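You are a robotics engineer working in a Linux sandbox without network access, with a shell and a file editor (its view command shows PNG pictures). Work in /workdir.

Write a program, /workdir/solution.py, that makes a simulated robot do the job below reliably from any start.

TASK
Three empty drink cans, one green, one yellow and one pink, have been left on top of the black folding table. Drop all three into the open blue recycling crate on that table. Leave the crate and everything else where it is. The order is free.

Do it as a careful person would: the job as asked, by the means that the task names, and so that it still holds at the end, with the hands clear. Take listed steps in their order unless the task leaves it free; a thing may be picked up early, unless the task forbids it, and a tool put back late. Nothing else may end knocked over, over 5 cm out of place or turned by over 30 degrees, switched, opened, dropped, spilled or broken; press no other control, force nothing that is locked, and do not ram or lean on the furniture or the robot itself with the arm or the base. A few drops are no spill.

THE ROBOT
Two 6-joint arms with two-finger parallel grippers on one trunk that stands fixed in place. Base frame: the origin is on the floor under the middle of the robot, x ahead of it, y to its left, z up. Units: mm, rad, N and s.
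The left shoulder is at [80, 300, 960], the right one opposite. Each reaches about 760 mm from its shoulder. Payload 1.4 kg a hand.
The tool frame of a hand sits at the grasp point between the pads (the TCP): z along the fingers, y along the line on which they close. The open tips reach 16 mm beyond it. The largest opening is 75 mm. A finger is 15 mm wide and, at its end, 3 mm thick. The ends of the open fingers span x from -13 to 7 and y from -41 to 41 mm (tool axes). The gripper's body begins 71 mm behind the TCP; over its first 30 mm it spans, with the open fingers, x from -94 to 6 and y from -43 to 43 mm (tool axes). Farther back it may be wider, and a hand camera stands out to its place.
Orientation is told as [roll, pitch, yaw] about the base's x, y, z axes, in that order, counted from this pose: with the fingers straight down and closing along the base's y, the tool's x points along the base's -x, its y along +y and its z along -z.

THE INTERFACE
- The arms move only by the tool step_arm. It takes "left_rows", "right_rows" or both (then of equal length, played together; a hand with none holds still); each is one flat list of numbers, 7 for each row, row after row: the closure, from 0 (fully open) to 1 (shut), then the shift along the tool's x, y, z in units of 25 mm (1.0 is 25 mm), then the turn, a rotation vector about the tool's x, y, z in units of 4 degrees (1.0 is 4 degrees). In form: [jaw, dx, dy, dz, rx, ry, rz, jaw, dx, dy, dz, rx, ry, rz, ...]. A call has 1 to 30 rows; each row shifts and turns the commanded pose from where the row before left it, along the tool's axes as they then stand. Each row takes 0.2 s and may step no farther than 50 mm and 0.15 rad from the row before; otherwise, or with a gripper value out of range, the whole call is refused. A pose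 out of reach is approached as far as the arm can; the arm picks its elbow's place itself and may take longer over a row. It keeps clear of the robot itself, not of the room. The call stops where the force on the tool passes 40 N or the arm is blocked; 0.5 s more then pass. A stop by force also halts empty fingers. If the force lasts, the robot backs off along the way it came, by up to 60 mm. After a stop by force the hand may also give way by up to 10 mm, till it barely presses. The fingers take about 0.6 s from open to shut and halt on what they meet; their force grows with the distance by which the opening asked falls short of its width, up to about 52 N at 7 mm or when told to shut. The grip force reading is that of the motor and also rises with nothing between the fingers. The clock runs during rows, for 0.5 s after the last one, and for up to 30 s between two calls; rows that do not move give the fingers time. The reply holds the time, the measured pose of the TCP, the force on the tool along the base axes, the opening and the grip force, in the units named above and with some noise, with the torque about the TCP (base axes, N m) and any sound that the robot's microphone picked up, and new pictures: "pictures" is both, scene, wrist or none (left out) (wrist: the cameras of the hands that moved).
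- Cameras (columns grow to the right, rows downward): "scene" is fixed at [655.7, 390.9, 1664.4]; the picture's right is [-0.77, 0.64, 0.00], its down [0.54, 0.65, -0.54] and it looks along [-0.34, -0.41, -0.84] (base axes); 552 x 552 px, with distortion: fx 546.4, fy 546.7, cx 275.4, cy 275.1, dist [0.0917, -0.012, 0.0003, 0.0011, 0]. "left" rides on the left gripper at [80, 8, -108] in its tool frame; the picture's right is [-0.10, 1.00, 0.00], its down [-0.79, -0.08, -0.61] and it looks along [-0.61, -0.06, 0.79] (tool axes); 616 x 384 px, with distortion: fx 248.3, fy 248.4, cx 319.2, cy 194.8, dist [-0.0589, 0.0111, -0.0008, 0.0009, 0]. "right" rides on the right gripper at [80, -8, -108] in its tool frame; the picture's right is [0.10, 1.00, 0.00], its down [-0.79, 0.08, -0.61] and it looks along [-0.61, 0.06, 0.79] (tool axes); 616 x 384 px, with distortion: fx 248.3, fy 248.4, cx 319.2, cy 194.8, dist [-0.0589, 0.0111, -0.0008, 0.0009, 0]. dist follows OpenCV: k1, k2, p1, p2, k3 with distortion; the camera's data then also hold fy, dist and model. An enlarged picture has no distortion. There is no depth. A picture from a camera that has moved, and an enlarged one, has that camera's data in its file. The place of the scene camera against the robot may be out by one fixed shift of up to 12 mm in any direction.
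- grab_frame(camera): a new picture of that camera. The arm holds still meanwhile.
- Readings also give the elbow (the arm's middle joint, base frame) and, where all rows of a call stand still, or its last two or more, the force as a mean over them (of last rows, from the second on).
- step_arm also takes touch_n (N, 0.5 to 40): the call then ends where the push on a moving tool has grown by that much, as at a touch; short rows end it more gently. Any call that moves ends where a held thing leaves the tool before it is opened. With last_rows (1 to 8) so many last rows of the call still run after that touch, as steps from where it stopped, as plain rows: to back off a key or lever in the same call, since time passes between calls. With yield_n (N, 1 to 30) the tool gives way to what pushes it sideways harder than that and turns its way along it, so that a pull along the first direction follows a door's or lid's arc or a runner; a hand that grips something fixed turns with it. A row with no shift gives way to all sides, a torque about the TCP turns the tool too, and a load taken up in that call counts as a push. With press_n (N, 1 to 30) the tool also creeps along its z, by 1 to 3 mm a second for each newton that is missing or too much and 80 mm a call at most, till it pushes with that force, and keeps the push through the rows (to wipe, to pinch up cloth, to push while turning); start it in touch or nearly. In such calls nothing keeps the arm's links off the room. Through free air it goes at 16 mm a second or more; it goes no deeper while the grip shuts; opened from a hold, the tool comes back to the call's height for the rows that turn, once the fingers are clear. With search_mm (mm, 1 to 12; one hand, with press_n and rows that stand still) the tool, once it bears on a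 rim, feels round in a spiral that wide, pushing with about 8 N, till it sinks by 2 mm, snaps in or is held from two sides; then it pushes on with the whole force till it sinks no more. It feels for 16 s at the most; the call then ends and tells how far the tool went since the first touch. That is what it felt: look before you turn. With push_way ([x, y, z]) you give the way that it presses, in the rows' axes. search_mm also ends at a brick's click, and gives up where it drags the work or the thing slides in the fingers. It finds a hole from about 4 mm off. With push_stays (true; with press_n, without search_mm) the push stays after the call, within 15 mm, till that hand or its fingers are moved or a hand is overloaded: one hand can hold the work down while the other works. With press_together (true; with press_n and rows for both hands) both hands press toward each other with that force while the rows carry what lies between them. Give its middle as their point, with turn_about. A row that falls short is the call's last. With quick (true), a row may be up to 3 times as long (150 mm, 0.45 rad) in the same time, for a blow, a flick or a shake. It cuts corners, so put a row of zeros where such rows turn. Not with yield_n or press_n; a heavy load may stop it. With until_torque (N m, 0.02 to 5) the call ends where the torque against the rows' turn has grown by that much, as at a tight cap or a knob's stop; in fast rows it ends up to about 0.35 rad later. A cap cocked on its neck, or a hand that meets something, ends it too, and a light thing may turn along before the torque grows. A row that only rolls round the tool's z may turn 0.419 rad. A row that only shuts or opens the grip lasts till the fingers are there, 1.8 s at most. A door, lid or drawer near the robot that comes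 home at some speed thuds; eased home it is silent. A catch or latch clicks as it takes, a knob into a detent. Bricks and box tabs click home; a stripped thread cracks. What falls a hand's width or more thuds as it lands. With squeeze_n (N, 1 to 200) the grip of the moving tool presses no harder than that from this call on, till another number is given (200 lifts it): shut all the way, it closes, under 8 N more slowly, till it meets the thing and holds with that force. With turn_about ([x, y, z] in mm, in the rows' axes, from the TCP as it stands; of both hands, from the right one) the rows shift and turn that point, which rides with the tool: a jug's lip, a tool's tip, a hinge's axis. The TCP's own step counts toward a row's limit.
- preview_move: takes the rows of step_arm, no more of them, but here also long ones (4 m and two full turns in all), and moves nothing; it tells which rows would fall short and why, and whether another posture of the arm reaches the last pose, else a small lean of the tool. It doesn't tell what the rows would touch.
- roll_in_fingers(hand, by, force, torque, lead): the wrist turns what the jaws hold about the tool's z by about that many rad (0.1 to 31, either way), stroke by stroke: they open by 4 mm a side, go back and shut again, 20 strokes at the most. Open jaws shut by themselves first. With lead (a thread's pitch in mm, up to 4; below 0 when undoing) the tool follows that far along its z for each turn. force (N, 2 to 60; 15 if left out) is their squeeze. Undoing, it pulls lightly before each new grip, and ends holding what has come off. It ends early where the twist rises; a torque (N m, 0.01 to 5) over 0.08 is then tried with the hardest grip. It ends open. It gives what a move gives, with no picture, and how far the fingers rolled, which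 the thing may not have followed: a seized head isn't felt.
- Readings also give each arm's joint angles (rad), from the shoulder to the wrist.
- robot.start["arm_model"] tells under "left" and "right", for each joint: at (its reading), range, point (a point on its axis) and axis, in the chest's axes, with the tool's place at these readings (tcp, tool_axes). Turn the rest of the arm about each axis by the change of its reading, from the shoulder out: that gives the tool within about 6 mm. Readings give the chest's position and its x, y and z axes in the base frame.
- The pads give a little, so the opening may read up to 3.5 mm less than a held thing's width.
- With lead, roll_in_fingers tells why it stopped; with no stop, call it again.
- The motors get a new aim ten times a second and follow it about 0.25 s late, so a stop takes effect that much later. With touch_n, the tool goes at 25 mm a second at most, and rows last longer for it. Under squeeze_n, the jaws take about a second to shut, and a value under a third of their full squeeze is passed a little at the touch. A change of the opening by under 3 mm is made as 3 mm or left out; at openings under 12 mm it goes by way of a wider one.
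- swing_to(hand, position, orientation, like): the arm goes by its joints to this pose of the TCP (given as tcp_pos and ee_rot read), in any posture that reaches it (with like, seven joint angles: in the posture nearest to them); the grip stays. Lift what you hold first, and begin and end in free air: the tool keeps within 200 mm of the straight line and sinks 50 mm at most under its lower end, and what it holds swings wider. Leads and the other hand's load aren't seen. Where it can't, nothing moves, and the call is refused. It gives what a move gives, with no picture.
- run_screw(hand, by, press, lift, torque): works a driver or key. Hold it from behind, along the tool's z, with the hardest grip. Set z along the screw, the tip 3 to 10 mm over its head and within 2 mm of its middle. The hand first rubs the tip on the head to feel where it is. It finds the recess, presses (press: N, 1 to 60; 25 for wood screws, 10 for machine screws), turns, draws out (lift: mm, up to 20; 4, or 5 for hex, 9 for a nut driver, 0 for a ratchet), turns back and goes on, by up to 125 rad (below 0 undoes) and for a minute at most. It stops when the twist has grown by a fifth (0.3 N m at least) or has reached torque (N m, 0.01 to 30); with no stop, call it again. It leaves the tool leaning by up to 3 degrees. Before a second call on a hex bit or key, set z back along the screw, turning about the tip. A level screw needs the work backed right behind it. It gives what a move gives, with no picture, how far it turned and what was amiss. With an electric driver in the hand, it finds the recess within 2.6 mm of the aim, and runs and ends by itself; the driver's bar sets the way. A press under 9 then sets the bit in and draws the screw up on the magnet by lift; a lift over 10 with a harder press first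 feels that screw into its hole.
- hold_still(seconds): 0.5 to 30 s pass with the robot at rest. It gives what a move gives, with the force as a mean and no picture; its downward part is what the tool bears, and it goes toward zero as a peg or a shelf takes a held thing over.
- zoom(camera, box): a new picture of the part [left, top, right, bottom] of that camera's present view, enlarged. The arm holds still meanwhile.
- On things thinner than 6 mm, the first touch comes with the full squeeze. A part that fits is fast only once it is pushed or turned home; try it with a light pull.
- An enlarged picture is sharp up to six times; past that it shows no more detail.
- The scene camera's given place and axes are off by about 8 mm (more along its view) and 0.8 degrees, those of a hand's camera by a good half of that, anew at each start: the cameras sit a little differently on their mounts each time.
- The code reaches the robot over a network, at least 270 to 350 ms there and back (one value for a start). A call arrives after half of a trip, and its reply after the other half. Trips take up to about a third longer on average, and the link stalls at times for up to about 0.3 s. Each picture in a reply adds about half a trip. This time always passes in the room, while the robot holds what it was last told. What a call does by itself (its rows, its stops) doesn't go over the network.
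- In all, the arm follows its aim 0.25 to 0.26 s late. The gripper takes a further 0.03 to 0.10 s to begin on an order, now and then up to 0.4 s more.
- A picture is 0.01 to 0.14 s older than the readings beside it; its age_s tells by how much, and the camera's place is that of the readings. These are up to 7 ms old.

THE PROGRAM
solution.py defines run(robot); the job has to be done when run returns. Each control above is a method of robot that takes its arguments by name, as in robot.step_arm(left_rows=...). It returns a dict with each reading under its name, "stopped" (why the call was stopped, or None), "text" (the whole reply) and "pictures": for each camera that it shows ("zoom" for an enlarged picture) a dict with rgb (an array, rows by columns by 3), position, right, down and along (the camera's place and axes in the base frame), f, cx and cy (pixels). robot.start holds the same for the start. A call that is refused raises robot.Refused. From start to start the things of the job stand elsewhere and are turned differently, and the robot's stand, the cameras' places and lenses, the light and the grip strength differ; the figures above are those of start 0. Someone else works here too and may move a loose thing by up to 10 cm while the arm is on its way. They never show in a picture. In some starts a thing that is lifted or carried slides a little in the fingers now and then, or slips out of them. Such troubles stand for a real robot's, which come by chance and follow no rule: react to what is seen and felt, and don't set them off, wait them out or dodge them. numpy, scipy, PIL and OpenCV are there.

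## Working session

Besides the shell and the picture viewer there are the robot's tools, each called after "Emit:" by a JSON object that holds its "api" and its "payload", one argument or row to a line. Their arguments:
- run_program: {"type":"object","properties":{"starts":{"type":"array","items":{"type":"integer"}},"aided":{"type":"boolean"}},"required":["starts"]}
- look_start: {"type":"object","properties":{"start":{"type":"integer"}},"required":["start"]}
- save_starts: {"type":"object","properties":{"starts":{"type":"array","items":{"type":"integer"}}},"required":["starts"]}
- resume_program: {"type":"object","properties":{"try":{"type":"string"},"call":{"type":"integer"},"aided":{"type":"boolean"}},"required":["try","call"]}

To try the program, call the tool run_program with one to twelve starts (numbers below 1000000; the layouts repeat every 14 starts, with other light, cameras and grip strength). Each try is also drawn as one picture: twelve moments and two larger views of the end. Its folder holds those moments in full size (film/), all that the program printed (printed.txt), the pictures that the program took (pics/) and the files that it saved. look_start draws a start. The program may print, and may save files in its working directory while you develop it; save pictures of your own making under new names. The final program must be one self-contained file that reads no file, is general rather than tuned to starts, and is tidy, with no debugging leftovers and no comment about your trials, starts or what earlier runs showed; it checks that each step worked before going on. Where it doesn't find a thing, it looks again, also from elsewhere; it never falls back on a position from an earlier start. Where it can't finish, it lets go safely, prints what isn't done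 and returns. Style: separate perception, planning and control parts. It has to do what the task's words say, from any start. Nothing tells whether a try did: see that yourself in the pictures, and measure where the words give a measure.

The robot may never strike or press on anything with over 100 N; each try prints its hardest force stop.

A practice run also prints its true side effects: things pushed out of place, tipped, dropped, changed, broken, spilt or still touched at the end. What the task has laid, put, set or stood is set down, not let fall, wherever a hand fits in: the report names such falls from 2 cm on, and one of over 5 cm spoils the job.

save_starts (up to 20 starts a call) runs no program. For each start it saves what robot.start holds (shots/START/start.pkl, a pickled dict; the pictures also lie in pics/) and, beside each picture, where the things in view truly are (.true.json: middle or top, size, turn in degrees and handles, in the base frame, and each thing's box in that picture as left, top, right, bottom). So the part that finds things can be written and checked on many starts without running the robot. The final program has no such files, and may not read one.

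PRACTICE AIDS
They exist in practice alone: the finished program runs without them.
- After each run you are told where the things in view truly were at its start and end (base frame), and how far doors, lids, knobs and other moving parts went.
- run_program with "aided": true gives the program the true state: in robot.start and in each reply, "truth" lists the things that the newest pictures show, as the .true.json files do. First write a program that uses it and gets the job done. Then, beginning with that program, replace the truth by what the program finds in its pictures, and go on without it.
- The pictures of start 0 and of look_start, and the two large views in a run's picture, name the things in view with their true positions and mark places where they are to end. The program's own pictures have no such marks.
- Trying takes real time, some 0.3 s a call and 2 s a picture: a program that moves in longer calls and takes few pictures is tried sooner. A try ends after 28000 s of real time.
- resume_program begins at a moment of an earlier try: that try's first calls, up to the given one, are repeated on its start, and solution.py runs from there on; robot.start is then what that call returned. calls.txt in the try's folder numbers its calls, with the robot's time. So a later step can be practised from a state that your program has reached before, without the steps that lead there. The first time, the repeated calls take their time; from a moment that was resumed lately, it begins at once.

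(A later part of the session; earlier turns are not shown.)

Emit:
{"api": "run_program", "payload": {
  "starts": [40,41,43,44,45,46],
  "aided": true
}}

```text
start 40: the program ran to its end; ended at 662 s after 389 calls; force stops 0; side effects: crush can on the floor; picture: runs/013_start40/film.png
truly, at the start (base frame, mm): empty can middle [439.0, -383.0, 805.0], turned -112.0 degrees; recycling crate top [416.0, -6.0, 744.0], turned 173.0 degrees; empty can middle [473.0, -260.0, 805.0], turned 156.0 degrees; empty can middle [448.0, 185.0, 801.0], turned -83.0 degrees; tray middle [430.0, -367.0, 750.0], turned -90.0 degrees; bunch of bananas middle [470.0, 480.0, 773.0], turned -90.0 degrees; recycling crate middle [416.0, -6.0, 790.0], turned 173.0 degrees; jar middle [670.0, -347.0, 800.0], turned -90.0 degrees
truly, at the end (base frame, mm): empty can middle [391.0, 33.0, 777.0], turned -53.0 degrees; recycling crate top [416.0, -6.0, 744.0], turned 173.0 degrees; empty can middle [466.0, -78.0, 805.0], turned 60.0 degrees; empty can middle [215.0, 341.0, 61.0], turned 5.0 degrees; tray middle [430.0, -367.0, 750.0], turned -90.0 degrees; bunch of bananas middle [470.0, 480.0, 773.0], turned -90.0 degrees; recycling crate middle [416.0, -6.0, 790.0], turned 173.0 degrees
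Setback: the yellow can is in the way of the green one.
Setback: test drop.
Setback: test drop.
Setback: test drop.
Not done: the pink can was not found.

start 41: the program ran to its end; ended at 580 s after 338 calls; force stops 0; side effects: crush can on the floor; picture: runs/013_start41/film.png
truly, at the start (base frame, mm): empty can middle [452.0, -275.0, 805.0], turned 70.0 degrees; recycling crate top [533.0, 19.0, 744.0], turned -164.0 degrees; empty can middle [558.0, -273.0, 805.0], turned 140.0 degrees; empty can middle [535.0, 252.0, 801.0], turned 161.0 degrees; bunch of bananas middle [570.0, 430.0, 773.0], turned -90.0 degrees; tray middle [530.0, -331.0, 750.0], turned -90.0 degrees; recycling crate middle [533.0, 19.0, 790.0], turned -164.0 degrees
truly, at the end (base frame, mm): empty can middle [722.0, -47.0, 33.0], turned 144.0 degrees; empty can middle [537.0, -30.0, 776.0], turned 107.0 degrees; empty can middle [487.0, 46.0, 776.0], turned -76.0 degrees; tray middle [530.0, -331.0, 750.0], turned -90.0 degrees
truly, parts that move: kitchen trash can lid turns from 0 (shut) to 94 (open) degrees: -0 at the start, -0 to -0 on the way, -0 at the end
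Setback: test drop.
Setback: test drop.
Setback: test drop.
Not done: the green can was not found.

start 43: the program ran to its end; ended at 282 s after 168 calls; force stops 0; side effects: none; picture: runs/013_start43/film.png
truly, at the start (base frame, mm): empty can middle [382.0, -311.0, 805.0], turned 4.0 degrees; recycling crate top [483.0, 44.0, 744.0], turned 169.0 degrees; empty can middle [409.0, -199.0, 805.0], turned -79.0 degrees; empty can middle [362.0, 249.0, 801.0], turned -120.0 degrees; tray middle [385.0, -320.0, 750.0], turned -90.0 degrees; bunch of bananas middle [470.0, 480.0, 773.0], turned -90.0 degrees; recycling crate middle [483.0, 44.0, 790.0], turned 169.0 degrees; jar middle [625.0, -300.0, 800.0], turned -90.0 degrees
truly, at the end (base frame, mm): empty can middle [480.0, -114.0, 772.0], turned -101.0 degrees; recycling crate top [483.0, 45.0, 744.0], turned 169.0 degrees; empty can middle [515.0, -9.0, 776.0], turned 106.0 degrees; empty can middle [437.0, 114.0, 805.0], turned -166.0 degrees; tray middle [385.0, -320.0, 750.0], turned -90.0 degrees; bunch of bananas middle [470.0, 480.0, 773.0], turned -90.0 degrees; recycling crate middle [483.0, 45.0, 790.0], turned 169.0 degrees
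truly, parts that move: kitchen trash can lid turns from 0 (shut) to 94 (open) degrees: -0 at the start, -0 to -0 on the way, -0 at the end
Setback: test drop.
Setback: test drop.
Setback: test drop.
Not done: the green can could not be brought to the crate.

start 44: the program ran to its end; ended at 258 s after 157 calls; force stops 0; side effects: none; picture: runs/013_start44/film.png
truly, at the start (base frame, mm): empty can middle [359.0, -332.0, 805.0], turned -154.0 degrees; recycling crate top [510.0, 6.0, 744.0], turned 174.0 degrees; empty can middle [527.0, -255.0, 805.0], turned -121.0 degrees; empty can middle [377.0, 206.0, 801.0], turned -76.0 degrees; tray middle [441.0, -370.0, 750.0], turned -90.0 degrees; bunch of bananas middle [520.0, 430.0, 773.0], turned -90.0 degrees; recycling crate middle [510.0, 6.0, 790.0], turned 174.0 degrees
truly, at the end (base frame, mm): empty can middle [440.0, -43.0, 805.0], turned -110.0 degrees; empty can middle [548.0, -62.0, 805.0], turned -90.0 degrees; empty can middle [477.0, 66.0, 777.0], turned 83.0 degrees; tray middle [441.0, -370.0, 750.0], turned -90.0 degrees; bunch of bananas middle [520.0, 430.0, 773.0], turned -90.0 degrees
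truly, parts that move: kitchen trash can lid turns from 0 (shut) to 94 (open) degrees: -0 at the start, -0 to -0 on the way, -0 at the end
Setback: test drop.
Setback: test drop.
Setback: test drop.
Setback: the yellow can is not where it was.
All three cans are in the crate.

start 45: the program ran to its end; ended at 393 s after 233 calls; force stops 0; side effects: crush can on the floor; picture: runs/013_start45/film.png
truly, at the start (base frame, mm): empty can middle [399.0, -209.0, 805.0], turned -82.0 degrees; recycling crate top [480.0, 71.0, 744.0], turned 84.0 degrees; empty can middle [564.0, -190.0, 805.0], turned 35.0 degrees; empty can middle [460.0, 281.0, 801.0], turned 148.0 degrees; tray middle [480.0, -270.0, 750.0], turned -90.0 degrees; bunch of bananas middle [520.0, 480.0, 773.0], turned -90.0 degrees; recycling crate middle [480.0, 71.0, 790.0], turned 84.0 degrees
truly, at the end (base frame, mm): empty can middle [143.0, -390.0, 33.0], turned 44.0 degrees; recycling crate top [480.0, 71.0, 744.0], turned 84.0 degrees; empty can middle [700.0, -180.0, 772.0], turned -84.0 degrees; empty can middle [425.0, 19.0, 777.0], turned 59.0 degrees; tray middle [480.0, -270.0, 750.0], turned -90.0 degrees; recycling crate middle [480.0, 71.0, 790.0], turned 84.0 degrees
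truly, parts that move: kitchen trash can lid turns from 0 (shut) to 94 (open) degrees: -0 at the start, -0 to -0 on the way, -0 at the end
Setback: test drop.
Setback: test drop.
Setback: test drop.
Not done: the green can was not found.
Not done: the yellow can could not be brought to the crate.

start 46: the program ran to its end; ended at 590 s after 330 calls; force stops 0; side effects: crush can on the floor; picture: runs/013_start46/film.png
truly, at the start (base frame, mm): empty can middle [413.0, -225.0, 805.0], turned 41.0 degrees; recycling crate top [523.0, 77.0, 744.0], turned -178.0 degrees; empty can middle [481.0, -332.0, 805.0], turned -56.0 degrees; empty can middle [337.0, 209.0, 801.0], turned 93.0 degrees; tray middle [481.0, -320.0, 750.0], turned -90.0 degrees; bunch of bananas middle [470.0, 480.0, 773.0], turned -90.0 degrees; recycling crate middle [523.0, 77.0, 790.0], turned -178.0 degrees
truly, at the end (base frame, mm): empty can middle [507.0, 42.0, 777.0], turned 129.0 degrees; recycling crate top [523.0, 77.0, 744.0], turned -178.0 degrees; empty can middle [465.0, 142.0, 776.0], turned 94.0 degrees; tray middle [481.0, -320.0, 750.0], turned -90.0 degrees; bunch of bananas middle [470.0, 480.0, 773.0], turned -90.0 degrees; recycling crate middle [523.0, 77.0, 790.0], turned -178.0 degrees
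truly, parts that move: kitchen trash can lid turns from 0 (shut) to 94 (open) degrees: -0 at the start, -0 to -0 on the way, -0 at the end
Setback: test drop.
Setback: test drop.
Setback: test drop.
Setback: the yellow can is not where it was.
Not done: the yellow can was not found.
```

```bash
cd /workdir && for s in 40 41 43 44 45 46; do grep -v "seen\|  held\|crate left\|crate right" runs/013_start$s/trace.txt | cut -c1-150 | awk '/TEST JAR/{c=8} c>0{print;c--}' ; done; grep "seen yellow" runs/013_start45/trace.txt | tail -2;  grep "seen green" runs/013_start43/trace.txt | tail -2; head -20 runs/013_start40/trace.txt | cut -c1-170; for s in 40 41 45 46; do grep -h "TEST DROP\|heard" runs/013_start$s/trace.txt | tr '\n' ' '; echo; done
```

```text
[119 191.2] TEST JAR [681.0, -350.0, 800.0]
[119 191.2] CHOOSE ('right', 'yellow')
[121 199.9]   track yellow q 0.25 [ 648.6 -369.   817.4] d [-32.4 -19.   14.4] axis [-0.1  0.1 57.3]
[123 202.0]   track yellow q 0.20 [ 649.9 -369.8  781. ] d [-31.1 -19.8 -22. ] axis [-0.5  0.1 57.3]
[125 204.0]   track yellow q 0.21 [ 650.1 -369.8  780.9] d [-30.9 -19.8 -22.1] axis [-0.5  0.3 57.3]
## Setback: the yellow can is not where it was.
[130 209.2] scene: crate [494.8 -16.5 790. ] {'green': ([426.0, -67.0, 803.0], 1.0, True), 'yellow': ([513.0, -266.0, 801.0], 1.0, False), 'pink': ([4
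[130 209.2] CHOOSE ('right', 'yellow')
[223 385.5] TEST JAR [721.0, -300.0, 800.0]
[223 385.5] CHOOSE ('right', 'yellow')
[225 389.4]   track yellow q 0.21 [ 710.9 -325.5  787.4] d [-10.1 -25.5 -15.6] axis [-0.4  0.6 57.3]
[227 391.6]   track yellow q 0.19 [ 711.1 -325.4  786.5] d [ -9.9 -25.4 -16.5] axis [-0.4  0.5 57.3]
[229 393.7]   track yellow q 0.15 [ 729.8 -316.1  781.7] d [  8.8 -16.1 -21.3] axis [-13.3 -55.7  -0.2]
## Setback: the yellow can is not where it was.
[264 462.3] scene: crate [533.2  66.2 790. ] {'green': ([513.0, 32.0, 766.0], 0.02, True), 'pink': ([478.0, 130.0, 768.0], -0.02, True)}
[264 462.3] CHOOSE None
[191 317.2]     seen yellow q 0.60 trust 0.65 [ 690.9 -176.4  774.6] [1.  0.1 0. ]
[224 376.9]     seen yellow q 0.56 trust 0.61 [ 687.7 -171.7  777.9] [1.  0.1 0. ]
[159 265.3]     seen green q 0.88 trust 1.07 [ 453.4 -113.1  774.9] [ 1.  -0.2  0. ]
[168 281.5]     seen green q 0.90 trust 1.09 [ 453.2 -112.9  775.6] [ 1.  -0.2  0. ]
[5 4.1]   crate left q 0.81 [ -5.8 -11.7  22.6] shift [13.8 -1.2 -2.4] skew [-2.4  2.   1.6]
[5 4.1]   crate right q 0.80 [-1.4 25.  16.8] shift [  7.6 -21.8  -8.9] skew [-1.4  4.1  3.9]
[5 4.1]     seen yellow q 0.56 trust 0.94 [ 489.  -263.1  800.7] [ 0. -0.  1.]
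[5 4.1] scene: crate [435.1 -14.8 790. ] {'green': ([452.0, -397.0, 808.0], 1.0, False), 'yellow': ([483.0, -275.0, 812.0], 1.0, False), 'pink': ([459.0, 181.0, 807.0], 1
[5 4.1] CHOOSE ('right', 'green')
[7 11.5]   track green q 0.88 [ 451.4 -407.   811. ] d [ -0.7 -10.3   3.5] axis [-0.8 -0.8 57.3]
[7 11.5]   track yellow q 0.93 [ 485.3 -285.2  804.4] d [  2.5 -10.   -7.7] axis [-0.8 -0.5 57.3]
[9 13.5]   track green q 0.92 [ 451.2 -407.7  803.9] d [-0.1 -0.8  0.9] axis [-0.6 -0.2 57.3]
[9 13.5]   track yellow q 0.90 [ 485.2 -286.1  804. ] d [-0.1 -0.9 -0.5] axis [-0.6 -0.3 57.3]
[11 15.6]   track green q 0.73 [ 521.1 -356.3  801.5] d [69.9 51.4 -1.5] axis [ 0.1 -0.2 57.3]
[11 15.6]   track yellow q 0.97 [ 484.5 -286.8  803.7] d [-0.7 -0.7 -0.3] axis [-0.7 -0.1 57.3]
## Setback: the yellow can is in the way of the green one.
[16 20.6]     seen green q 0.41 trust 0.67 [ 525.5 -347.2  805.4] [0. 0. 1.]
[16 20.6]     seen yellow q 0.44 trust 0.83 [ 488.9 -262.9  802.3] [0. 0. 1.]
[16 20.6]     seen yellow q 0.76 trust 0.94 [ 481.2 -251.9  813.2] [-0.  0.  1.]
[22 34.8]     seen green q 0.57 trust 0.88 [ 528.6 -339.6  804.7] [-0. -0.  1.]
[22 34.8] scene: crate [435.1 -14.7 790. ] {'green': ([529.0, -340.0, 805.0], 1.0, False), 'yellow': ([491.0, -270.0, 807.0], 1.0, False), 'pink': ([466.0, 177.0, 806.0],
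[22 34.8] CHOOSE ('left', 'pink')
[24 38.3]   track pink q 0.78 [459.9 179.1 805.5] d [-5.7  2.  -0.4] axis [ 0.1  0.5 57.3]
[27 41.6]   track pink q 0.72 [460.8 179.5 801.7] d [ 0.9  0.4 -1.3] axis [-0.1  0.1 57.3]
[38 59.0] TEST DROP pink 0.41 [39 60.5]   !! None ['heard: thud'] [40 62.9]   !! None ['heard: thud'] [90 146.3] TEST DROP yellow -0.24 [91 147.8]   !! None ['heard: thud'] [143 234.0] TEST DROP green 0.27 [144 235.4]   !! None ['heard: thud'] 
[19 31.3] TEST DROP green 0.34 [20 32.7]   !! None ['heard: thud, thud'] [21 35.1]   !! None ['heard: thud'] [70 115.1] TEST DROP pink 0.47 [71 116.5]   !! None ['heard: thud'] [119 196.0] TEST DROP yellow 0.60 
[18 27.9] TEST DROP green -0.00 [19 29.3]   !! None ['heard: thud, thud, thud'] [81 124.5] TEST DROP pink 0.55 [132 210.5] TEST DROP yellow 0.44 [133 211.9]   !! None ['heard: thud'] 
[20 32.4] TEST DROP pink -0.07 [21 33.9]   !! None ['heard: thud'] [40 63.2] TEST DROP green 0.05 [41 64.5]   !! None ['heard: thud'] [64 101.1] TEST DROP yellow 0.75 [66 105.6]   !! None ['heard: thud, thud'] 
```

```bash
cd /workdir && ls && cat build.sh && wc -l src/*.py && cat src/1_head.py src/2_perception.py
```

```text
build.sh
pics
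runs
shots
solution.py
src
src_old
start0
tmp
#!/bin/sh
cd /workdir && cat src/[1-5]_*.py $1 > solution.py && python -c "import solution"
   89 src/1_head.py
  480 src/2_perception.py
  206 src/3_planning.py
  131 src/4_control.py
  265 src/5_job.py
 1171 total
"""Put the green, the yellow and the pink drink can into the blue crate.

The hand cameras find the cans and the crate by fitting their known shapes to
the pictures. A can leaves the open fingers only a few millimetres, so each
camera is calibrated against its own fingers and the hand closes in by sight.

Parts: perception (pictures to poses), planning (poses to hand poses),
control (hand poses to robot calls) and the job that ties them together.
Lengths are in mm and angles in rad, in the base frame unless told otherwise.
"""
import copy
import itertools
from dataclasses import dataclass, field

import cv2
import numpy as np
from scipy.spatial.transform import Rotation

HANDS = ("left", "right")
COLOURS = ("green", "yellow", "pink")
UP = np.array([0.0, 0.0, 1.0])

TABLE_Z = 740.0
FLOOR_Z = 744.0                 # the floor of the crate, and that of the tray
REST_Z = (TABLE_Z + FLOOR_Z) / 2
WORK_AREA = ((230.0, 850.0), (-620.0, 620.0))
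CAN_RADIUS = 33.0
CAN_HALF = 61.0                 # half of the can's height
LID_RADIUS = 27.1
LABEL = (-40.0, 44.8)           # the coloured band, along the axis from the middle
CRATE_HALF = 125.0
CRATE_WALL = 5.0
CRATE_HEIGHT = 100.0
CRATE_CORNER = 15.0
CRATE_Z = TABLE_Z + CRATE_HEIGHT / 2
FULL_OPENING = 75.0


def unit(v):
    return v / np.maximum(np.linalg.norm(v, axis=-1, keepdims=True), 1e-9)


def turn(rotvec):
    return Rotation.from_rotvec(rotvec).as_matrix()


def rotvec(matrix):
    return Rotation.from_matrix(matrix).as_rotvec()


def swing(a, b):
    """The smallest rotation that takes the direction a to the direction b."""
    normal = np.cross(a, b)
    return turn(unit(normal) * np.arctan2(np.linalg.norm(normal), a @ b))


@dataclass
class Pose:
    """A place and three axes (the columns of a rotation matrix)."""
    place: np.ndarray
    axes: np.ndarray

    def __matmul__(self, other):
        return Pose(self.apply(other.place), self.axes @ other.axes)

    def apply(self, points):
        return points @ self.axes.T + self.place

    def local(self, points):
        return (points - self.place) @ self.axes

    def inverse(self):
        return Pose(-self.place @ self.axes, self.axes.T)

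    def shifted(self, by):
        return Pose(self.place + by, self.axes)

    def turned(self, matrix, about):
        return Pose(about + matrix @ (self.place - about), matrix @ self.axes)

    @property
    def z(self):
        return self.axes[:, 2]


def stands(can):
    return abs(can.z[2]) > 0.9


# ------------------------------------------------------------------ perception

SEEN, SEEN_LYING = 0.4, 0.55    # the least quality of a sighting
GLIMPSED = 0.28                 # the same for a thing that is partly hidden and known to be there
SEEN_AREA = 150.0               # mm2 of a label in the crate

# Soft limits (rise from, full from, full to, fall to) of hue, saturation and value.
COLOUR_LIMITS = {
    "green": ((75, 95, 165, 182), (0.18, 0.30, 2, 3), (0.04, 0.08, 2, 3)),
    "yellow": ((30, 37, 62, 72), (0.30, 0.44, 2, 3), (0.09, 0.16, 2, 3)),
    "pink": ((262, 290, 362, 374), (0.10, 0.20, 0.48, 0.60), (0.14, 0.22, 2, 3)),
    "blue": ((203, 211, 229, 238), (0.38, 0.52, 2, 3), (0.05, 0.11, 2, 3)),
}
# The hues to which the shiny labels shift where they mirror the crate.
TINTED_HUES = {"green": (75, 95, 195, 208), "yellow": (30, 37, 110, 150), "pink": (232, 246, 362, 374)}

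# Edges of the open gripper in the left tool's frame; the right one is its mirror image.
FINGER_EDGES = (((-9.4, 37.5, 13.5), (-38.8, 37.5, -30.0), 14),
                ((4.9, 40.3, 14.0), (7.9, 43.1, -16.1), 6),
                ((7.9, 43.1, -16.1), (10.3, 53.3, -47.0), 10),
                ((4.5, 37.5, 8.0), (10.5, 37.5, -52.0), 8))
SLIDE_EDGES = (((6.3, -57.0, -62.7), (6.3, -42.0, -62.7), 5),
               ((7.3, 8.0, -65.4), (7.3, 25.0, -65.4), 5))
# Corners of a finger, with y counted from its inner face, and of the gripper's body.
FINGER_HULL = np.array([(5, 0, 17), (5, 3, 17), (-9, 0, 16), (11, 0, -64), (11, 22, -64),
                        (11, 19, -48), (-62, 0, -64)], float)
BODY_HULL = np.array(list(itertools.product((9, -94), (-62, 62), (-64, -100))), float)


class View:
    """One picture with the pose of its camera (x right, y down, z ahead)."""

    def __init__(self, picture, camera=None, lean=0.015):
        self.camera = camera or self.given_camera(picture)
        self.lean = lean                         # how far the camera's axes may be off
        self.focal = np.array([picture["f"], picture.get("fy", picture["f"])])
        self.centre = np.array([picture["cx"], picture["cy"]])
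        self.distortion = picture.get("dist", np.zeros(5))
        self.rgb = cv2.GaussianBlur(picture["rgb"].astype(np.float32) / 255, (0, 0), 0.8)
        self.hsv = cv2.cvtColor(self.rgb, cv2.COLOR_RGB2HSV)
        self.pale = (np.interp(self.hsv[..., 1], (0.2, 0.35), (1, 0))
                     * np.interp(self.hsv[..., 2], (0.15, 0.3), (0, 1)))
        self.clear = np.zeros(self.rgb.shape[:2], np.uint8)
        self.clear[2:-2, 2:-2] = 1

    @staticmethod
    def given_camera(picture):
        axes = np.column_stack([picture[k] for k in ("right", "down", "along")])
        return Pose(np.array(picture["position"], float), Rotation.from_matrix(axes).as_matrix())

    def project(self, points):
        """Pixels of points; what lies behind or far beside the camera lands outside."""
        p = self.camera.local(points)
        depth = np.maximum(p[..., 2], 1e-3)
        x, y = np.clip(p[..., 0] / depth, -2, 2), np.clip(p[..., 1] / depth, -2, 2)
        k1, k2, p1, p2, k3 = self.distortion
        r2 = x * x + y * y
        k = 1 + r2 * (k1 + r2 * (k2 + r2 * k3))
        return self.centre + self.focal * np.stack(
            [x * k + 2 * p1 * x * y + p2 * (r2 + 2 * x * x),
             y * k + p1 * (r2 + 2 * y * y) + 2 * p2 * x * y], -1)

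    def covered(self, corners):
        """The pixels that a convex body covers."""
        hull = cv2.convexHull(np.round(self.project(corners)).astype(np.int32))
        return cv2.fillConvexPoly(np.zeros_like(self.clear), hull, 1)

    def without(self, bodies):
        """This view with what lies behind some convex bodies (sets of corners) marked as not seen."""
        view = copy.copy(self)
        for corners in bodies:
            view.clear = view.clear * (1 - cv2.dilate(self.covered(corners), np.ones((5, 5), np.uint8)))
        return view

    def colour(self, name, tinted=False):
        """How well each pixel fits a colour, from 0 to 1."""
        hue, saturation, value = cv2.split(self.hsv)
        hue = np.where(hue < 20, hue + 360, hue)
        fit = np.prod([np.interp(channel, limits, (0, 1, 1, 0))
                       for channel, limits in zip((hue, saturation, value), COLOUR_LIMITS[name])], 0)
        if tinted:
            fit = np.maximum(fit, np.interp(hue, TINTED_HUES[name], (0, 0.8, 0.8, 0))
                             * np.interp(saturation, (0.08, 0.18), (0, 1)))
        return (fit * self.clear).astype(np.float32)

    def nearest(self, image, pixels):
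        columns = np.clip(pixels[..., 0] + 0.5, 0, image.shape[1] - 1).astype(int)
        rows = np.clip(pixels[..., 1] + 0.5, 0, image.shape[0] - 1).astype(int)
        return image[rows, columns]

    def mean(self, image, points, doubt):
        """Mean of an image at sets of points; a point that isn't seen counts as `doubt` of a zero."""
        pixels = self.project(points)
        seen = self.nearest(self.clear, pixels)
        total = (self.nearest(image, pixels) * seen).sum(-1)
        return total / (seen.sum(-1) * (1 - doubt) + doubt * seen.shape[-1])


def sample(image, pixels):
    return cv2.remap(image, pixels.astype(np.float32), None, cv2.INTER_LINEAR,
                     borderMode=cv2.BORDER_REPLICATE)


def edge_normals(view, points, along, outward):
    """Pixels of edge points and the edges' normals in the picture."""
    pixels = view.project(points)
    normals = unit(view.project(points + along) - pixels)[:, ::-1] * [1, -1]
    side = ((view.project(points + outward) - pixels) * normals).sum(1)
    return pixels, normals * np.where(side < 0, -1, 1)[:, None]


def fit_edges(view, pose, outline, strength, prior, spread, reaches):
    """Moves a rigid outline onto the edges of a picture.

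    outline(pose) gives points, the edge's direction and the outward direction;
    strength(pixels, normals) tells how strong an edge is, with 1 for a clear one.
    `spread` is how far the pose may lie from `prior` (three shifts, three turns).
    Returns the pose and the share of the outline that lies on edges.
    """
    for reach in reaches:
        points, along, outward = outline(pose)
        pixels, normals = edge_normals(view, points, along, outward)
        seen = view.nearest(view.clear, pixels) > 0
        if seen.sum() < 12:
            return pose, 0.0
        points, pixels, normals = points[seen], pixels[seen], normals[seen]
        steps = np.arange(-reach, reach + 0.01, 0.25)
        probes = pixels[:, None] + steps[:, None] * normals[:, None]
        profile = strength(probes, normals[:, None]) * view.nearest(view.clear, probes)
        top = (profile * (1 - 0.5 * (steps / reach) ** 2)).argmax(1)
        peak = profile[np.arange(len(top)), top]
        crest = np.maximum(profile - 0.7 * peak[:, None], 0) * (abs(steps - steps[top, None]) < 2)
        offsets = crest @ steps / (crest.sum(1) + 1e-9)
        found = np.clip(peak * 2 - 0.2, 0, 1)

        slope = np.stack([((view.project(points + e) - pixels) * normals).sum(1) for e in np.eye(3)], 1)
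        jacobian = np.hstack([slope, np.cross(points - pose.place, slope)])
        drift = np.r_[pose.place - prior.place, rotvec(pose.axes @ prior.axes.T)]
        stiffness = 1 / np.square(spread)
        change = np.zeros(6)
        for tolerance in (reach, reach / 2, reach / 3, reach / 4):
            weights = found / (1 + ((offsets - jacobian @ change) / tolerance) ** 2) ** 2 * 2 / reach
            change = np.linalg.solve(jacobian.T @ (jacobian * weights[:, None]) + np.diag(stiffness),
                                     jacobian.T @ (weights * offsets) - stiffness * drift)
        pose = Pose(pose.place + change[:3], turn(change[3:]) @ pose.axes)
    on_edge = found * (abs(offsets - jacobian @ change) < 1.0)
    return pose, on_edge.sum() / (seen.sum() + 0.3 * (~seen).sum())


def colour_edges(view, inside):
    """An edge strength for the outline of a thing whose colour is `inside`."""
    tint = inside - inside.mean()
    tint /= max(tint @ tint, 1e-4)

    def strength(pixels, normals):
        fall = sample(view.rgb, pixels - normals) - sample(view.rgb, pixels + normals)
        return 1.5 * np.clip(fall @ tint, 0, 1) + np.linalg.norm(fall, axis=-1) / np.linalg.norm(inside)
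    return strength


class HandCamera:
    """A hand's camera, whose mount is measured from where the open fingers show.

    The gripper's edges stay put from picture to picture while the background
    changes, so they stand out in the mean of all pictures' gradients.
    """

    def __init__(self, hand, picture, tool):
        mirror = np.array([1, 1 if hand == "left" else -1, 1])
        edges = [(np.multiply(a, (1, s, 1)), np.multiply(b, (1, s, 1)), n)
                 for a, b, n in FINGER_EDGES for s in (1, -1)] + list(SLIDE_EDGES)
        self.points = mirror * np.vstack([np.linspace(a, b, 2 * n + 1)[1::2] for a, b, n in edges])
        self.along = mirror * np.vstack([[unit(np.subtract(b, a))] * n for a, b, n in edges])
        self.gradients = []
        self.given = self.mount = tool.inverse() @ View.given_camera(picture)

    def tool_reading(self, picture):
        """The tool's pose as it was read when a picture was taken."""
        return View.given_camera(picture) @ self.given.inverse()

    def view(self, picture, tool, opening, lean):
        fingers = [(FINGER_HULL + [0, opening / 2, 0]) * [1, side, 1] for side in (1, -1)]
        return View(picture, tool @ self.mount, lean).without(map(tool.apply, fingers + [BODY_HULL]))

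    def calibrate(self, picture):
        """Takes one more picture of the open fingers into account."""
        view = View(picture, self.given)
        image = np.sqrt(view.rgb * 255 + 4)
        gx, gy = cv2.Sobel(image, -1, 1, 0) / 8, cv2.Sobel(image, -1, 0, 1) / 8
        tensor = np.stack([(gx * gx).sum(2), (gx * gy).sum(2), (gy * gy).sum(2)], -1)
        self.gradients.append(tensor / (np.sqrt(tensor[..., :1] + tensor[..., 2:]) + 0.1) ** 1.3)
        tensor = np.mean(self.gradients, 0)

        def across(values, normals):
            nx, ny = normals[..., 0], normals[..., 1]
            return 3 * (values[..., 0] * nx * nx + 2 * values[..., 1] * nx * ny + values[..., 2] * ny * ny)

        def outline(pose):
            return pose.apply(self.points), self.along @ pose.axes.T, np.zeros_like(self.points)

        still = Pose(np.zeros(3), np.eye(3))
        normals = edge_normals(view, *outline(still))[1]
        shifts = np.array(list(itertools.product(np.arange(-16.5, 17, 1.5), repeat=3)))
        values = view.nearest(cv2.GaussianBlur(tensor, (0, 0), 1.2), view.project(self.points + shifts[:, None]))
        scores = np.sqrt(np.maximum(across(values, normals), 0)).mean(1)
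        pose, _ = fit_edges(view, still.shifted(shifts[scores.argmax()]), outline,
                            lambda pixels, normals: across(sample(tensor, pixels), normals),
                            still, [5, 5, 5, 0.006, 0.006, 0.006], (4, 3, 2, 2))
        self.mount = pose.inverse() @ self.given


@dataclass
class Sighting:
    """A thing's pose as one view shows it, and how well the shape fitted (0 to 1)."""
    pose: Pose
    quality: float
    view: View


def credible(can):
    return can.quality > (SEEN if stands(can.pose) else SEEN_LYING)


def best(sightings):
    return max(filter(None, sightings), key=lambda sighting: sighting.quality, default=None)


def can_surface(eye, middles, axes, spots):
    """Points of cans as seen from `eye`, for spots (side, height, radius).

    A side of 0 faces the eye, 1 and -1 are the can's outline, 2 is its back.
    """
    towards = eye - middles
    towards -= axes * (towards * axes).sum(-1, keepdims=True)
    limb = np.arccos(CAN_RADIUS / np.maximum(np.linalg.norm(towards, axis=-1, keepdims=True), CAN_RADIUS + 5))
    front = unit(towards)[..., None, :]
    side, height, radius = np.transpose(spots)
    angle = np.where(abs(side) <= 1, side * limb, side * np.pi / 2)[..., None]
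    radial = np.cos(angle) * front + np.sin(angle) * np.cross(axes[..., None, :], front)
    return middles[..., None, :] + height[:, None] * axes[..., None, :] + radius[:, None] * radial, radial


def spots(sides, heights, radius):
    return [(side, height, radius) for side in sides for height in heights]


LABEL_ENDS = spots(np.linspace(-0.7, 0.7, 6), (LABEL[0] + 5, LABEL[1] - 5), CAN_RADIUS)
LABEL_MIDDLE = spots(np.linspace(-0.7, 0.7, 5), np.linspace(*LABEL, 6)[1:-1], CAN_RADIUS)
OFF_LABEL = (spots((-1, 1), np.linspace(*LABEL, 6)[1:-1], CAN_RADIUS + 7)
             + spots((-0.5, 0, 0.5), (LABEL[0] - 8, CAN_HALF - 2), CAN_RADIUS))
ON_LID = spots((-1.5, -0.5, 0.5, 1.5), (CAN_HALF,), 0.65 * LID_RADIUS) + [(0, CAN_HALF, 0)]


def can_outline(eye, pose):
    """The four edges of the label and the part of the lid's rim that stands against the background."""
    axis = pose.z
    lid_in_view = (eye - pose.place) @ axis > CAN_HALF
    arc = np.linspace(-0.75, 0.75, 11)
    parts = []
    points, radial = can_surface(eye, pose.place, axis, spots((-1, 1), np.linspace(*LABEL, 20)[1:-1], CAN_RADIUS))
    parts.append((points, np.broadcast_to(axis, points.shape), radial))
    rim = (arc * 1.3 + 2 if lid_in_view else arc, CAN_HALF, LID_RADIUS, 1)
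    for sides, height, radius, sign in ((arc, LABEL[0], CAN_RADIUS, -1), (arc, LABEL[1], CAN_RADIUS, 1), rim):
        points, radial = can_surface(eye, pose.place, axis, spots(sides, (height,), radius))
        parts.append((points, np.cross(axis, radial), np.broadcast_to(sign * axis, points.shape)))
    return [np.vstack(part) for part in zip(*parts)]


def can_likeness(view, colour, middles, axes):
    """How well the colours in a picture fit cans at these poses.

    The label's ends are plain, its middle may carry white patches, the colour
    stops at its edges, and the lid is silver.
    """
    eye = view.camera.place

    def mean(image, where, doubt):
        return view.mean(image, can_surface(eye, middles, axes, where)[0], doubt)

    ends = mean(colour, LABEL_ENDS, 0.35)
    middle = mean(np.maximum(colour, 0.6 * view.pale), LABEL_MIDDLE, 0.35)
    label = np.minimum(1.6 * ends, 0.4 * ends + 0.6 * middle) - 1.3 * mean(colour, OFF_LABEL, 0.1)
    facing = np.interp((unit(eye - middles - CAN_HALF * axes) * axes).sum(-1), (0.05, 0.25), (0, 1))
    return label * (0.9 + facing * (0.6 * mean(view.pale, ON_LID, 0.3) - 0.5))


def refine_can(view, colour, guess, spread):
    """Fits a can that lies near `guess`: first by its colour, then by its edges.

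    The lettering is filled in, so that it doesn't pass for the label's end.
    """
    middle, axis = guess.place, guess.z
    scale = view.focal[0] / np.linalg.norm(middle - view.camera.place)
    colour = cv2.morphologyEx(colour, cv2.MORPH_CLOSE, np.ones((2 * round(2 * scale) + 1,) * 2, np.uint8))
    dice = np.random.default_rng(0)
    for size in (1.0, 0.6, 0.3):
        middles = middle + size * dice.normal(size=(300, 3)) * np.minimum(spread[:3], 8)
        axes = unit(axis + size * dice.normal(size=(300, 3)) * np.minimum(spread[3:], 0.1).mean() * 0.7)
        top = np.argsort(can_likeness(view, colour, middles, axes))[-15:]
        middle, axis = middles[top].mean(0), unit(axes[top].mean(0))
    pixels = view.project(can_surface(view.camera.place, middle, axis, LABEL_ENDS + LABEL_MIDDLE)[0])
    weights = view.nearest(colour, pixels) ** 2 + 1e-6
    contrast = colour_edges(view, np.average(view.nearest(view.rgb, pixels), 0, weights))

    def strength(pixels, normals):
        return contrast(pixels, normals) * (1 - 0.85 * sample(colour, pixels + (2 + scale) * normals))

    def fitted(start, reach):
        reaches = np.maximum(reach * np.array([1, 1, 0.5, 0.3, 0, 0]), (3, 3, 3, 3, 2, 2))
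        pose, support = fit_edges(view, start, lambda pose: can_outline(view.camera.place, pose),
                                  strength, guess, spread, reaches)
        likeness = can_likeness(view, colour, pose.place, pose.z)
        return Sighting(pose, support * np.clip(likeness / 0.75, 0, 1), view)

    return best([fitted(guess, 3 * scale), fitted(Pose(middle, swing(guess.z, axis) @ guess.axes), 7 * scale)])


def grid(step, near=None, radius=None):
    """Places (x, y) all over the work area, or round a place."""
    places = np.array(list(itertools.product(*(np.arange(*span, step) for span in WORK_AREA))))
    return places if near is None else places[np.linalg.norm(places - near[:2], axis=1) < radius]


def resting_spread(view, standing):
    """How far a can on the table may be from a first guess: three shifts and three turns."""
    tilt = view.lean + (0 if standing else 0.04)
    return np.array([50, 50, 200 * view.lean + 8, tilt, tilt, 0.05 if standing else 0.5])


def can_sightings(view, colour, near=None, radius=None):
    """The likeliest standing and lying cans in a view, given how well its pixels fit their colour."""
    nearby = cv2.blur(colour, (21, 21))
    places = grid(9, near, radius)
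    level = [(np.cos(a), np.sin(a), 0) for a in np.arange(24) * np.pi / 12]
    for standing, height, axes in ((True, CAN_HALF, [UP]), (False, CAN_RADIUS, level)):
        middles = np.c_[places, np.full(len(places), REST_Z + height)]
        hints = view.nearest(nearby, view.project(middles + UP * (CAN_RADIUS - height)))
        middles = middles[hints > 0.12]
        middles, axes = np.repeat(middles, len(axes), 0), np.tile(axes, (len(middles), 1))
        scores = can_likeness(view, colour, middles, axes)
        for _ in range(3):
            if len(scores) and scores.max() > 0.15:
                top = scores.argmax()
                scores[np.linalg.norm(middles - middles[top], axis=1) < 50] = 0
                guess = Pose(middles[top], swing(UP, axes[top]))
                yield refine_can(view, colour, guess, resting_spread(view, standing))


def loose_can(view, name, last):
    """A can that may have slid or tilted a little since it was at its last pose."""
    colour = view.colour(name)
    guesses = (last.turned(turn(view.camera.axes[:, 0] * angle), last.place) for angle in (0, -0.25, 0.25))
    return best(refine_can(view, colour, guess, np.array([12, 12, 12, 0.15, 0.15, 0.15])) for guess in guesses)


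def track_can(view, name, last):
    """A can on the table at or near its last pose."""
    colour = view.colour(name)
    found = refine_can(view, colour, last, resting_spread(view, stands(last)))
    if found.quality < 0.7:
        found = best([found, *can_sightings(view, colour, last.place, 140)])
    if found.quality < 0.6:
        tilted = loose_can(view, name, found.pose)
        found = tilted if tilted.quality > found.quality + 0.1 else found
    return found


QUARTER_TURNS = [turn(UP * k * np.pi / 2) for k in range(4)]


def crate_ring(count):
    """Points round the crate's plan, with their outward normals."""
    flat = CRATE_HALF - CRATE_CORNER
    points = [(CRATE_HALF, y, 0) for y in np.linspace(-flat, flat, count)]
    points.append((flat + CRATE_CORNER * 0.5 ** 0.5, flat + CRATE_CORNER * 0.5 ** 0.5, 0))
    normals = [(1, 0, 0)] * count + [(0.5 ** 0.5, 0.5 ** 0.5, 0)]
    return [np.vstack([rows @ quarter.T for quarter in QUARTER_TURNS]) for rows in (points, normals)]


def crate_outline(eye, pose, count=16):
    """The crate's silhouette: the foot of the walls that face the eye, the rim of the others."""
    ring, normals = crate_ring(count)
    eye = pose.local(eye)
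    facing = ((eye - ring) * normals).sum(1) > 0
    lift = np.where(facing, -1, 1)[:, None] * UP
    parts = [(ring + lift * CRATE_HEIGHT / 2, np.cross(UP, normals), normals + lift)]
    for k in np.flatnonzero(facing != np.roll(facing, 1)):
        corner = (CRATE_HALF - CRATE_CORNER) * np.sign(ring[k])
        sight = unit((corner - eye) * [1, 1, 0])
        outward = np.cross(UP, sight)
        outward *= np.sign(outward @ normals[k] + outward @ normals[k - 1])
        points = corner + CRATE_CORNER * outward + np.linspace(-0.4, 0.4, count // 2)[:, None] * UP * CRATE_HEIGHT
        parts.append((points, np.broadcast_to(UP, points.shape), np.broadcast_to(outward, points.shape)))
    points, along, outward = (np.vstack(part) for part in zip(*parts))
    return pose.apply(points), along @ pose.axes.T, outward @ pose.axes.T


def crate_mask(view):
    return cv2.morphologyEx(view.colour("blue"), cv2.MORPH_CLOSE, np.ones((7, 7), np.uint8))


def refine_crate(view, guess, spread):
    """Fits the crate that lies near `guess`: first to its colour, then to its edges."""
    blue = crate_mask(view)
    if blue.sum() < 500:
        return Sighting(guess, 0.0, view)
    soft = cv2.GaussianBlur(blue, (0, 0), 1.2)
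    sharp_edges = colour_edges(view, np.average(view.rgb, (0, 1), blue))

    def outline(pose):
        return crate_outline(view.camera.place, pose)

    def mask_edges(pixels, normals):
        return np.maximum(sample(soft, pixels - normals) - sample(soft, pixels + normals), 0) * 1.5

    def fine_edges(pixels, normals):
        return mask_edges(pixels, normals) + sharp_edges(pixels, normals)

    pose, _ = fit_edges(view, guess, outline, mask_edges, guess, spread, (24, 18, 14, 10, 6, 4))
    return Sighting(*fit_edges(view, pose, outline, fine_edges, guess, spread, (3, 3, 3)), view)


def find_crate(view, near=None, radius=None):
    """The likeliest crate (its middle and its axes) in a view."""
    blue = crate_mask(view)
    ring, normals = crate_ring(4)
    middles = np.pad(grid(14, near, radius), ((0, 0), (0, 1))) + UP * CRATE_Z
    guesses = []
    for yaw in np.arange(9) * np.pi / 18:
        axes = turn(UP * yaw)
        points, outward = middles[:, None] + ring @ axes.T, normals @ axes.T
        lift = np.where(((view.camera.place - points) * outward).sum(-1) > 0, -1, 1)[..., None] * UP
        points += lift * CRATE_HEIGHT / 2
        margin = 10 * (outward + lift)
        scores = view.mean(blue, points - margin, 0.2) - view.mean(blue, points + margin, 0.1)
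        guesses.append((-scores.max(), yaw, middles[scores.argmax()]))
    spread = [80, 80, 200 * view.lean + 8, view.lean, view.lean, 0.5]
    return best(refine_crate(view, Pose(middle, turn(UP * yaw)), spread) for _, yaw, middle in sorted(guesses)[:3])


def near_walls(eye, crate):
    """The corners of the crate's walls that stand between an eye and its inside."""
    wall = np.array(list(itertools.product((CRATE_HALF - CRATE_WALL, CRATE_HALF), (-CRATE_HALF, CRATE_HALF),
                                           (-CRATE_HEIGHT / 2, CRATE_HEIGHT / 2))))
    sides = [Pose(crate.place, crate.axes @ quarter) for quarter in QUARTER_TURNS]
    return [side.apply(wall) for side in sides if side.local(eye)[0] > CRATE_HALF]


def label_in_crate(view, name, crate):
    """The area (mm2) of a colour that shows through the crate's opening."""
    opening = view.covered(crate.apply(0.94 * crate_ring(4)[0] + UP * CRATE_HEIGHT / 2))
    pixels = (cv2.erode(view.colour(name), np.ones((2, 2), np.uint8)) * opening).sum()
    return pixels * (view.camera.local(crate.place)[2] / view.focal[0]) ** 2


def sightings_in_crate(view, name, crate):
    view = view.without(near_walls(view.camera.place, crate))
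    return can_sightings(view, view.colour(name, tinted=True), crate.place, CRATE_HALF)


def turned_like(crate, other):
    """The same square crate, with its axes named as those of another pose."""
    return Pose(crate.place, max((crate.axes @ quarter for quarter in QUARTER_TURNS),
                                 key=lambda axes: axes[:, 0] @ other.axes[:, 0]))


def anchored(view, crate):
    """A view with its camera moved so that the crate shows where it is known to be."""
    seen = find_crate(view, crate.place, 90)
    view = copy.copy(view)
    if seen.quality > SEEN:
        view.camera = crate @ turned_like(seen.pose, crate).inverse() @ view.camera
    return view


def on_table(sighting):
    """The crate of a sighting, slid along the line of sight until it stands level on the table."""
    pose = sighting.pose
    sight = pose.place - sighting.view.camera.place
    return Pose(pose.place + sight * (CRATE_Z - pose.place[2]) / sight[2], swing(pose.z, UP) @ pose.axes)
```

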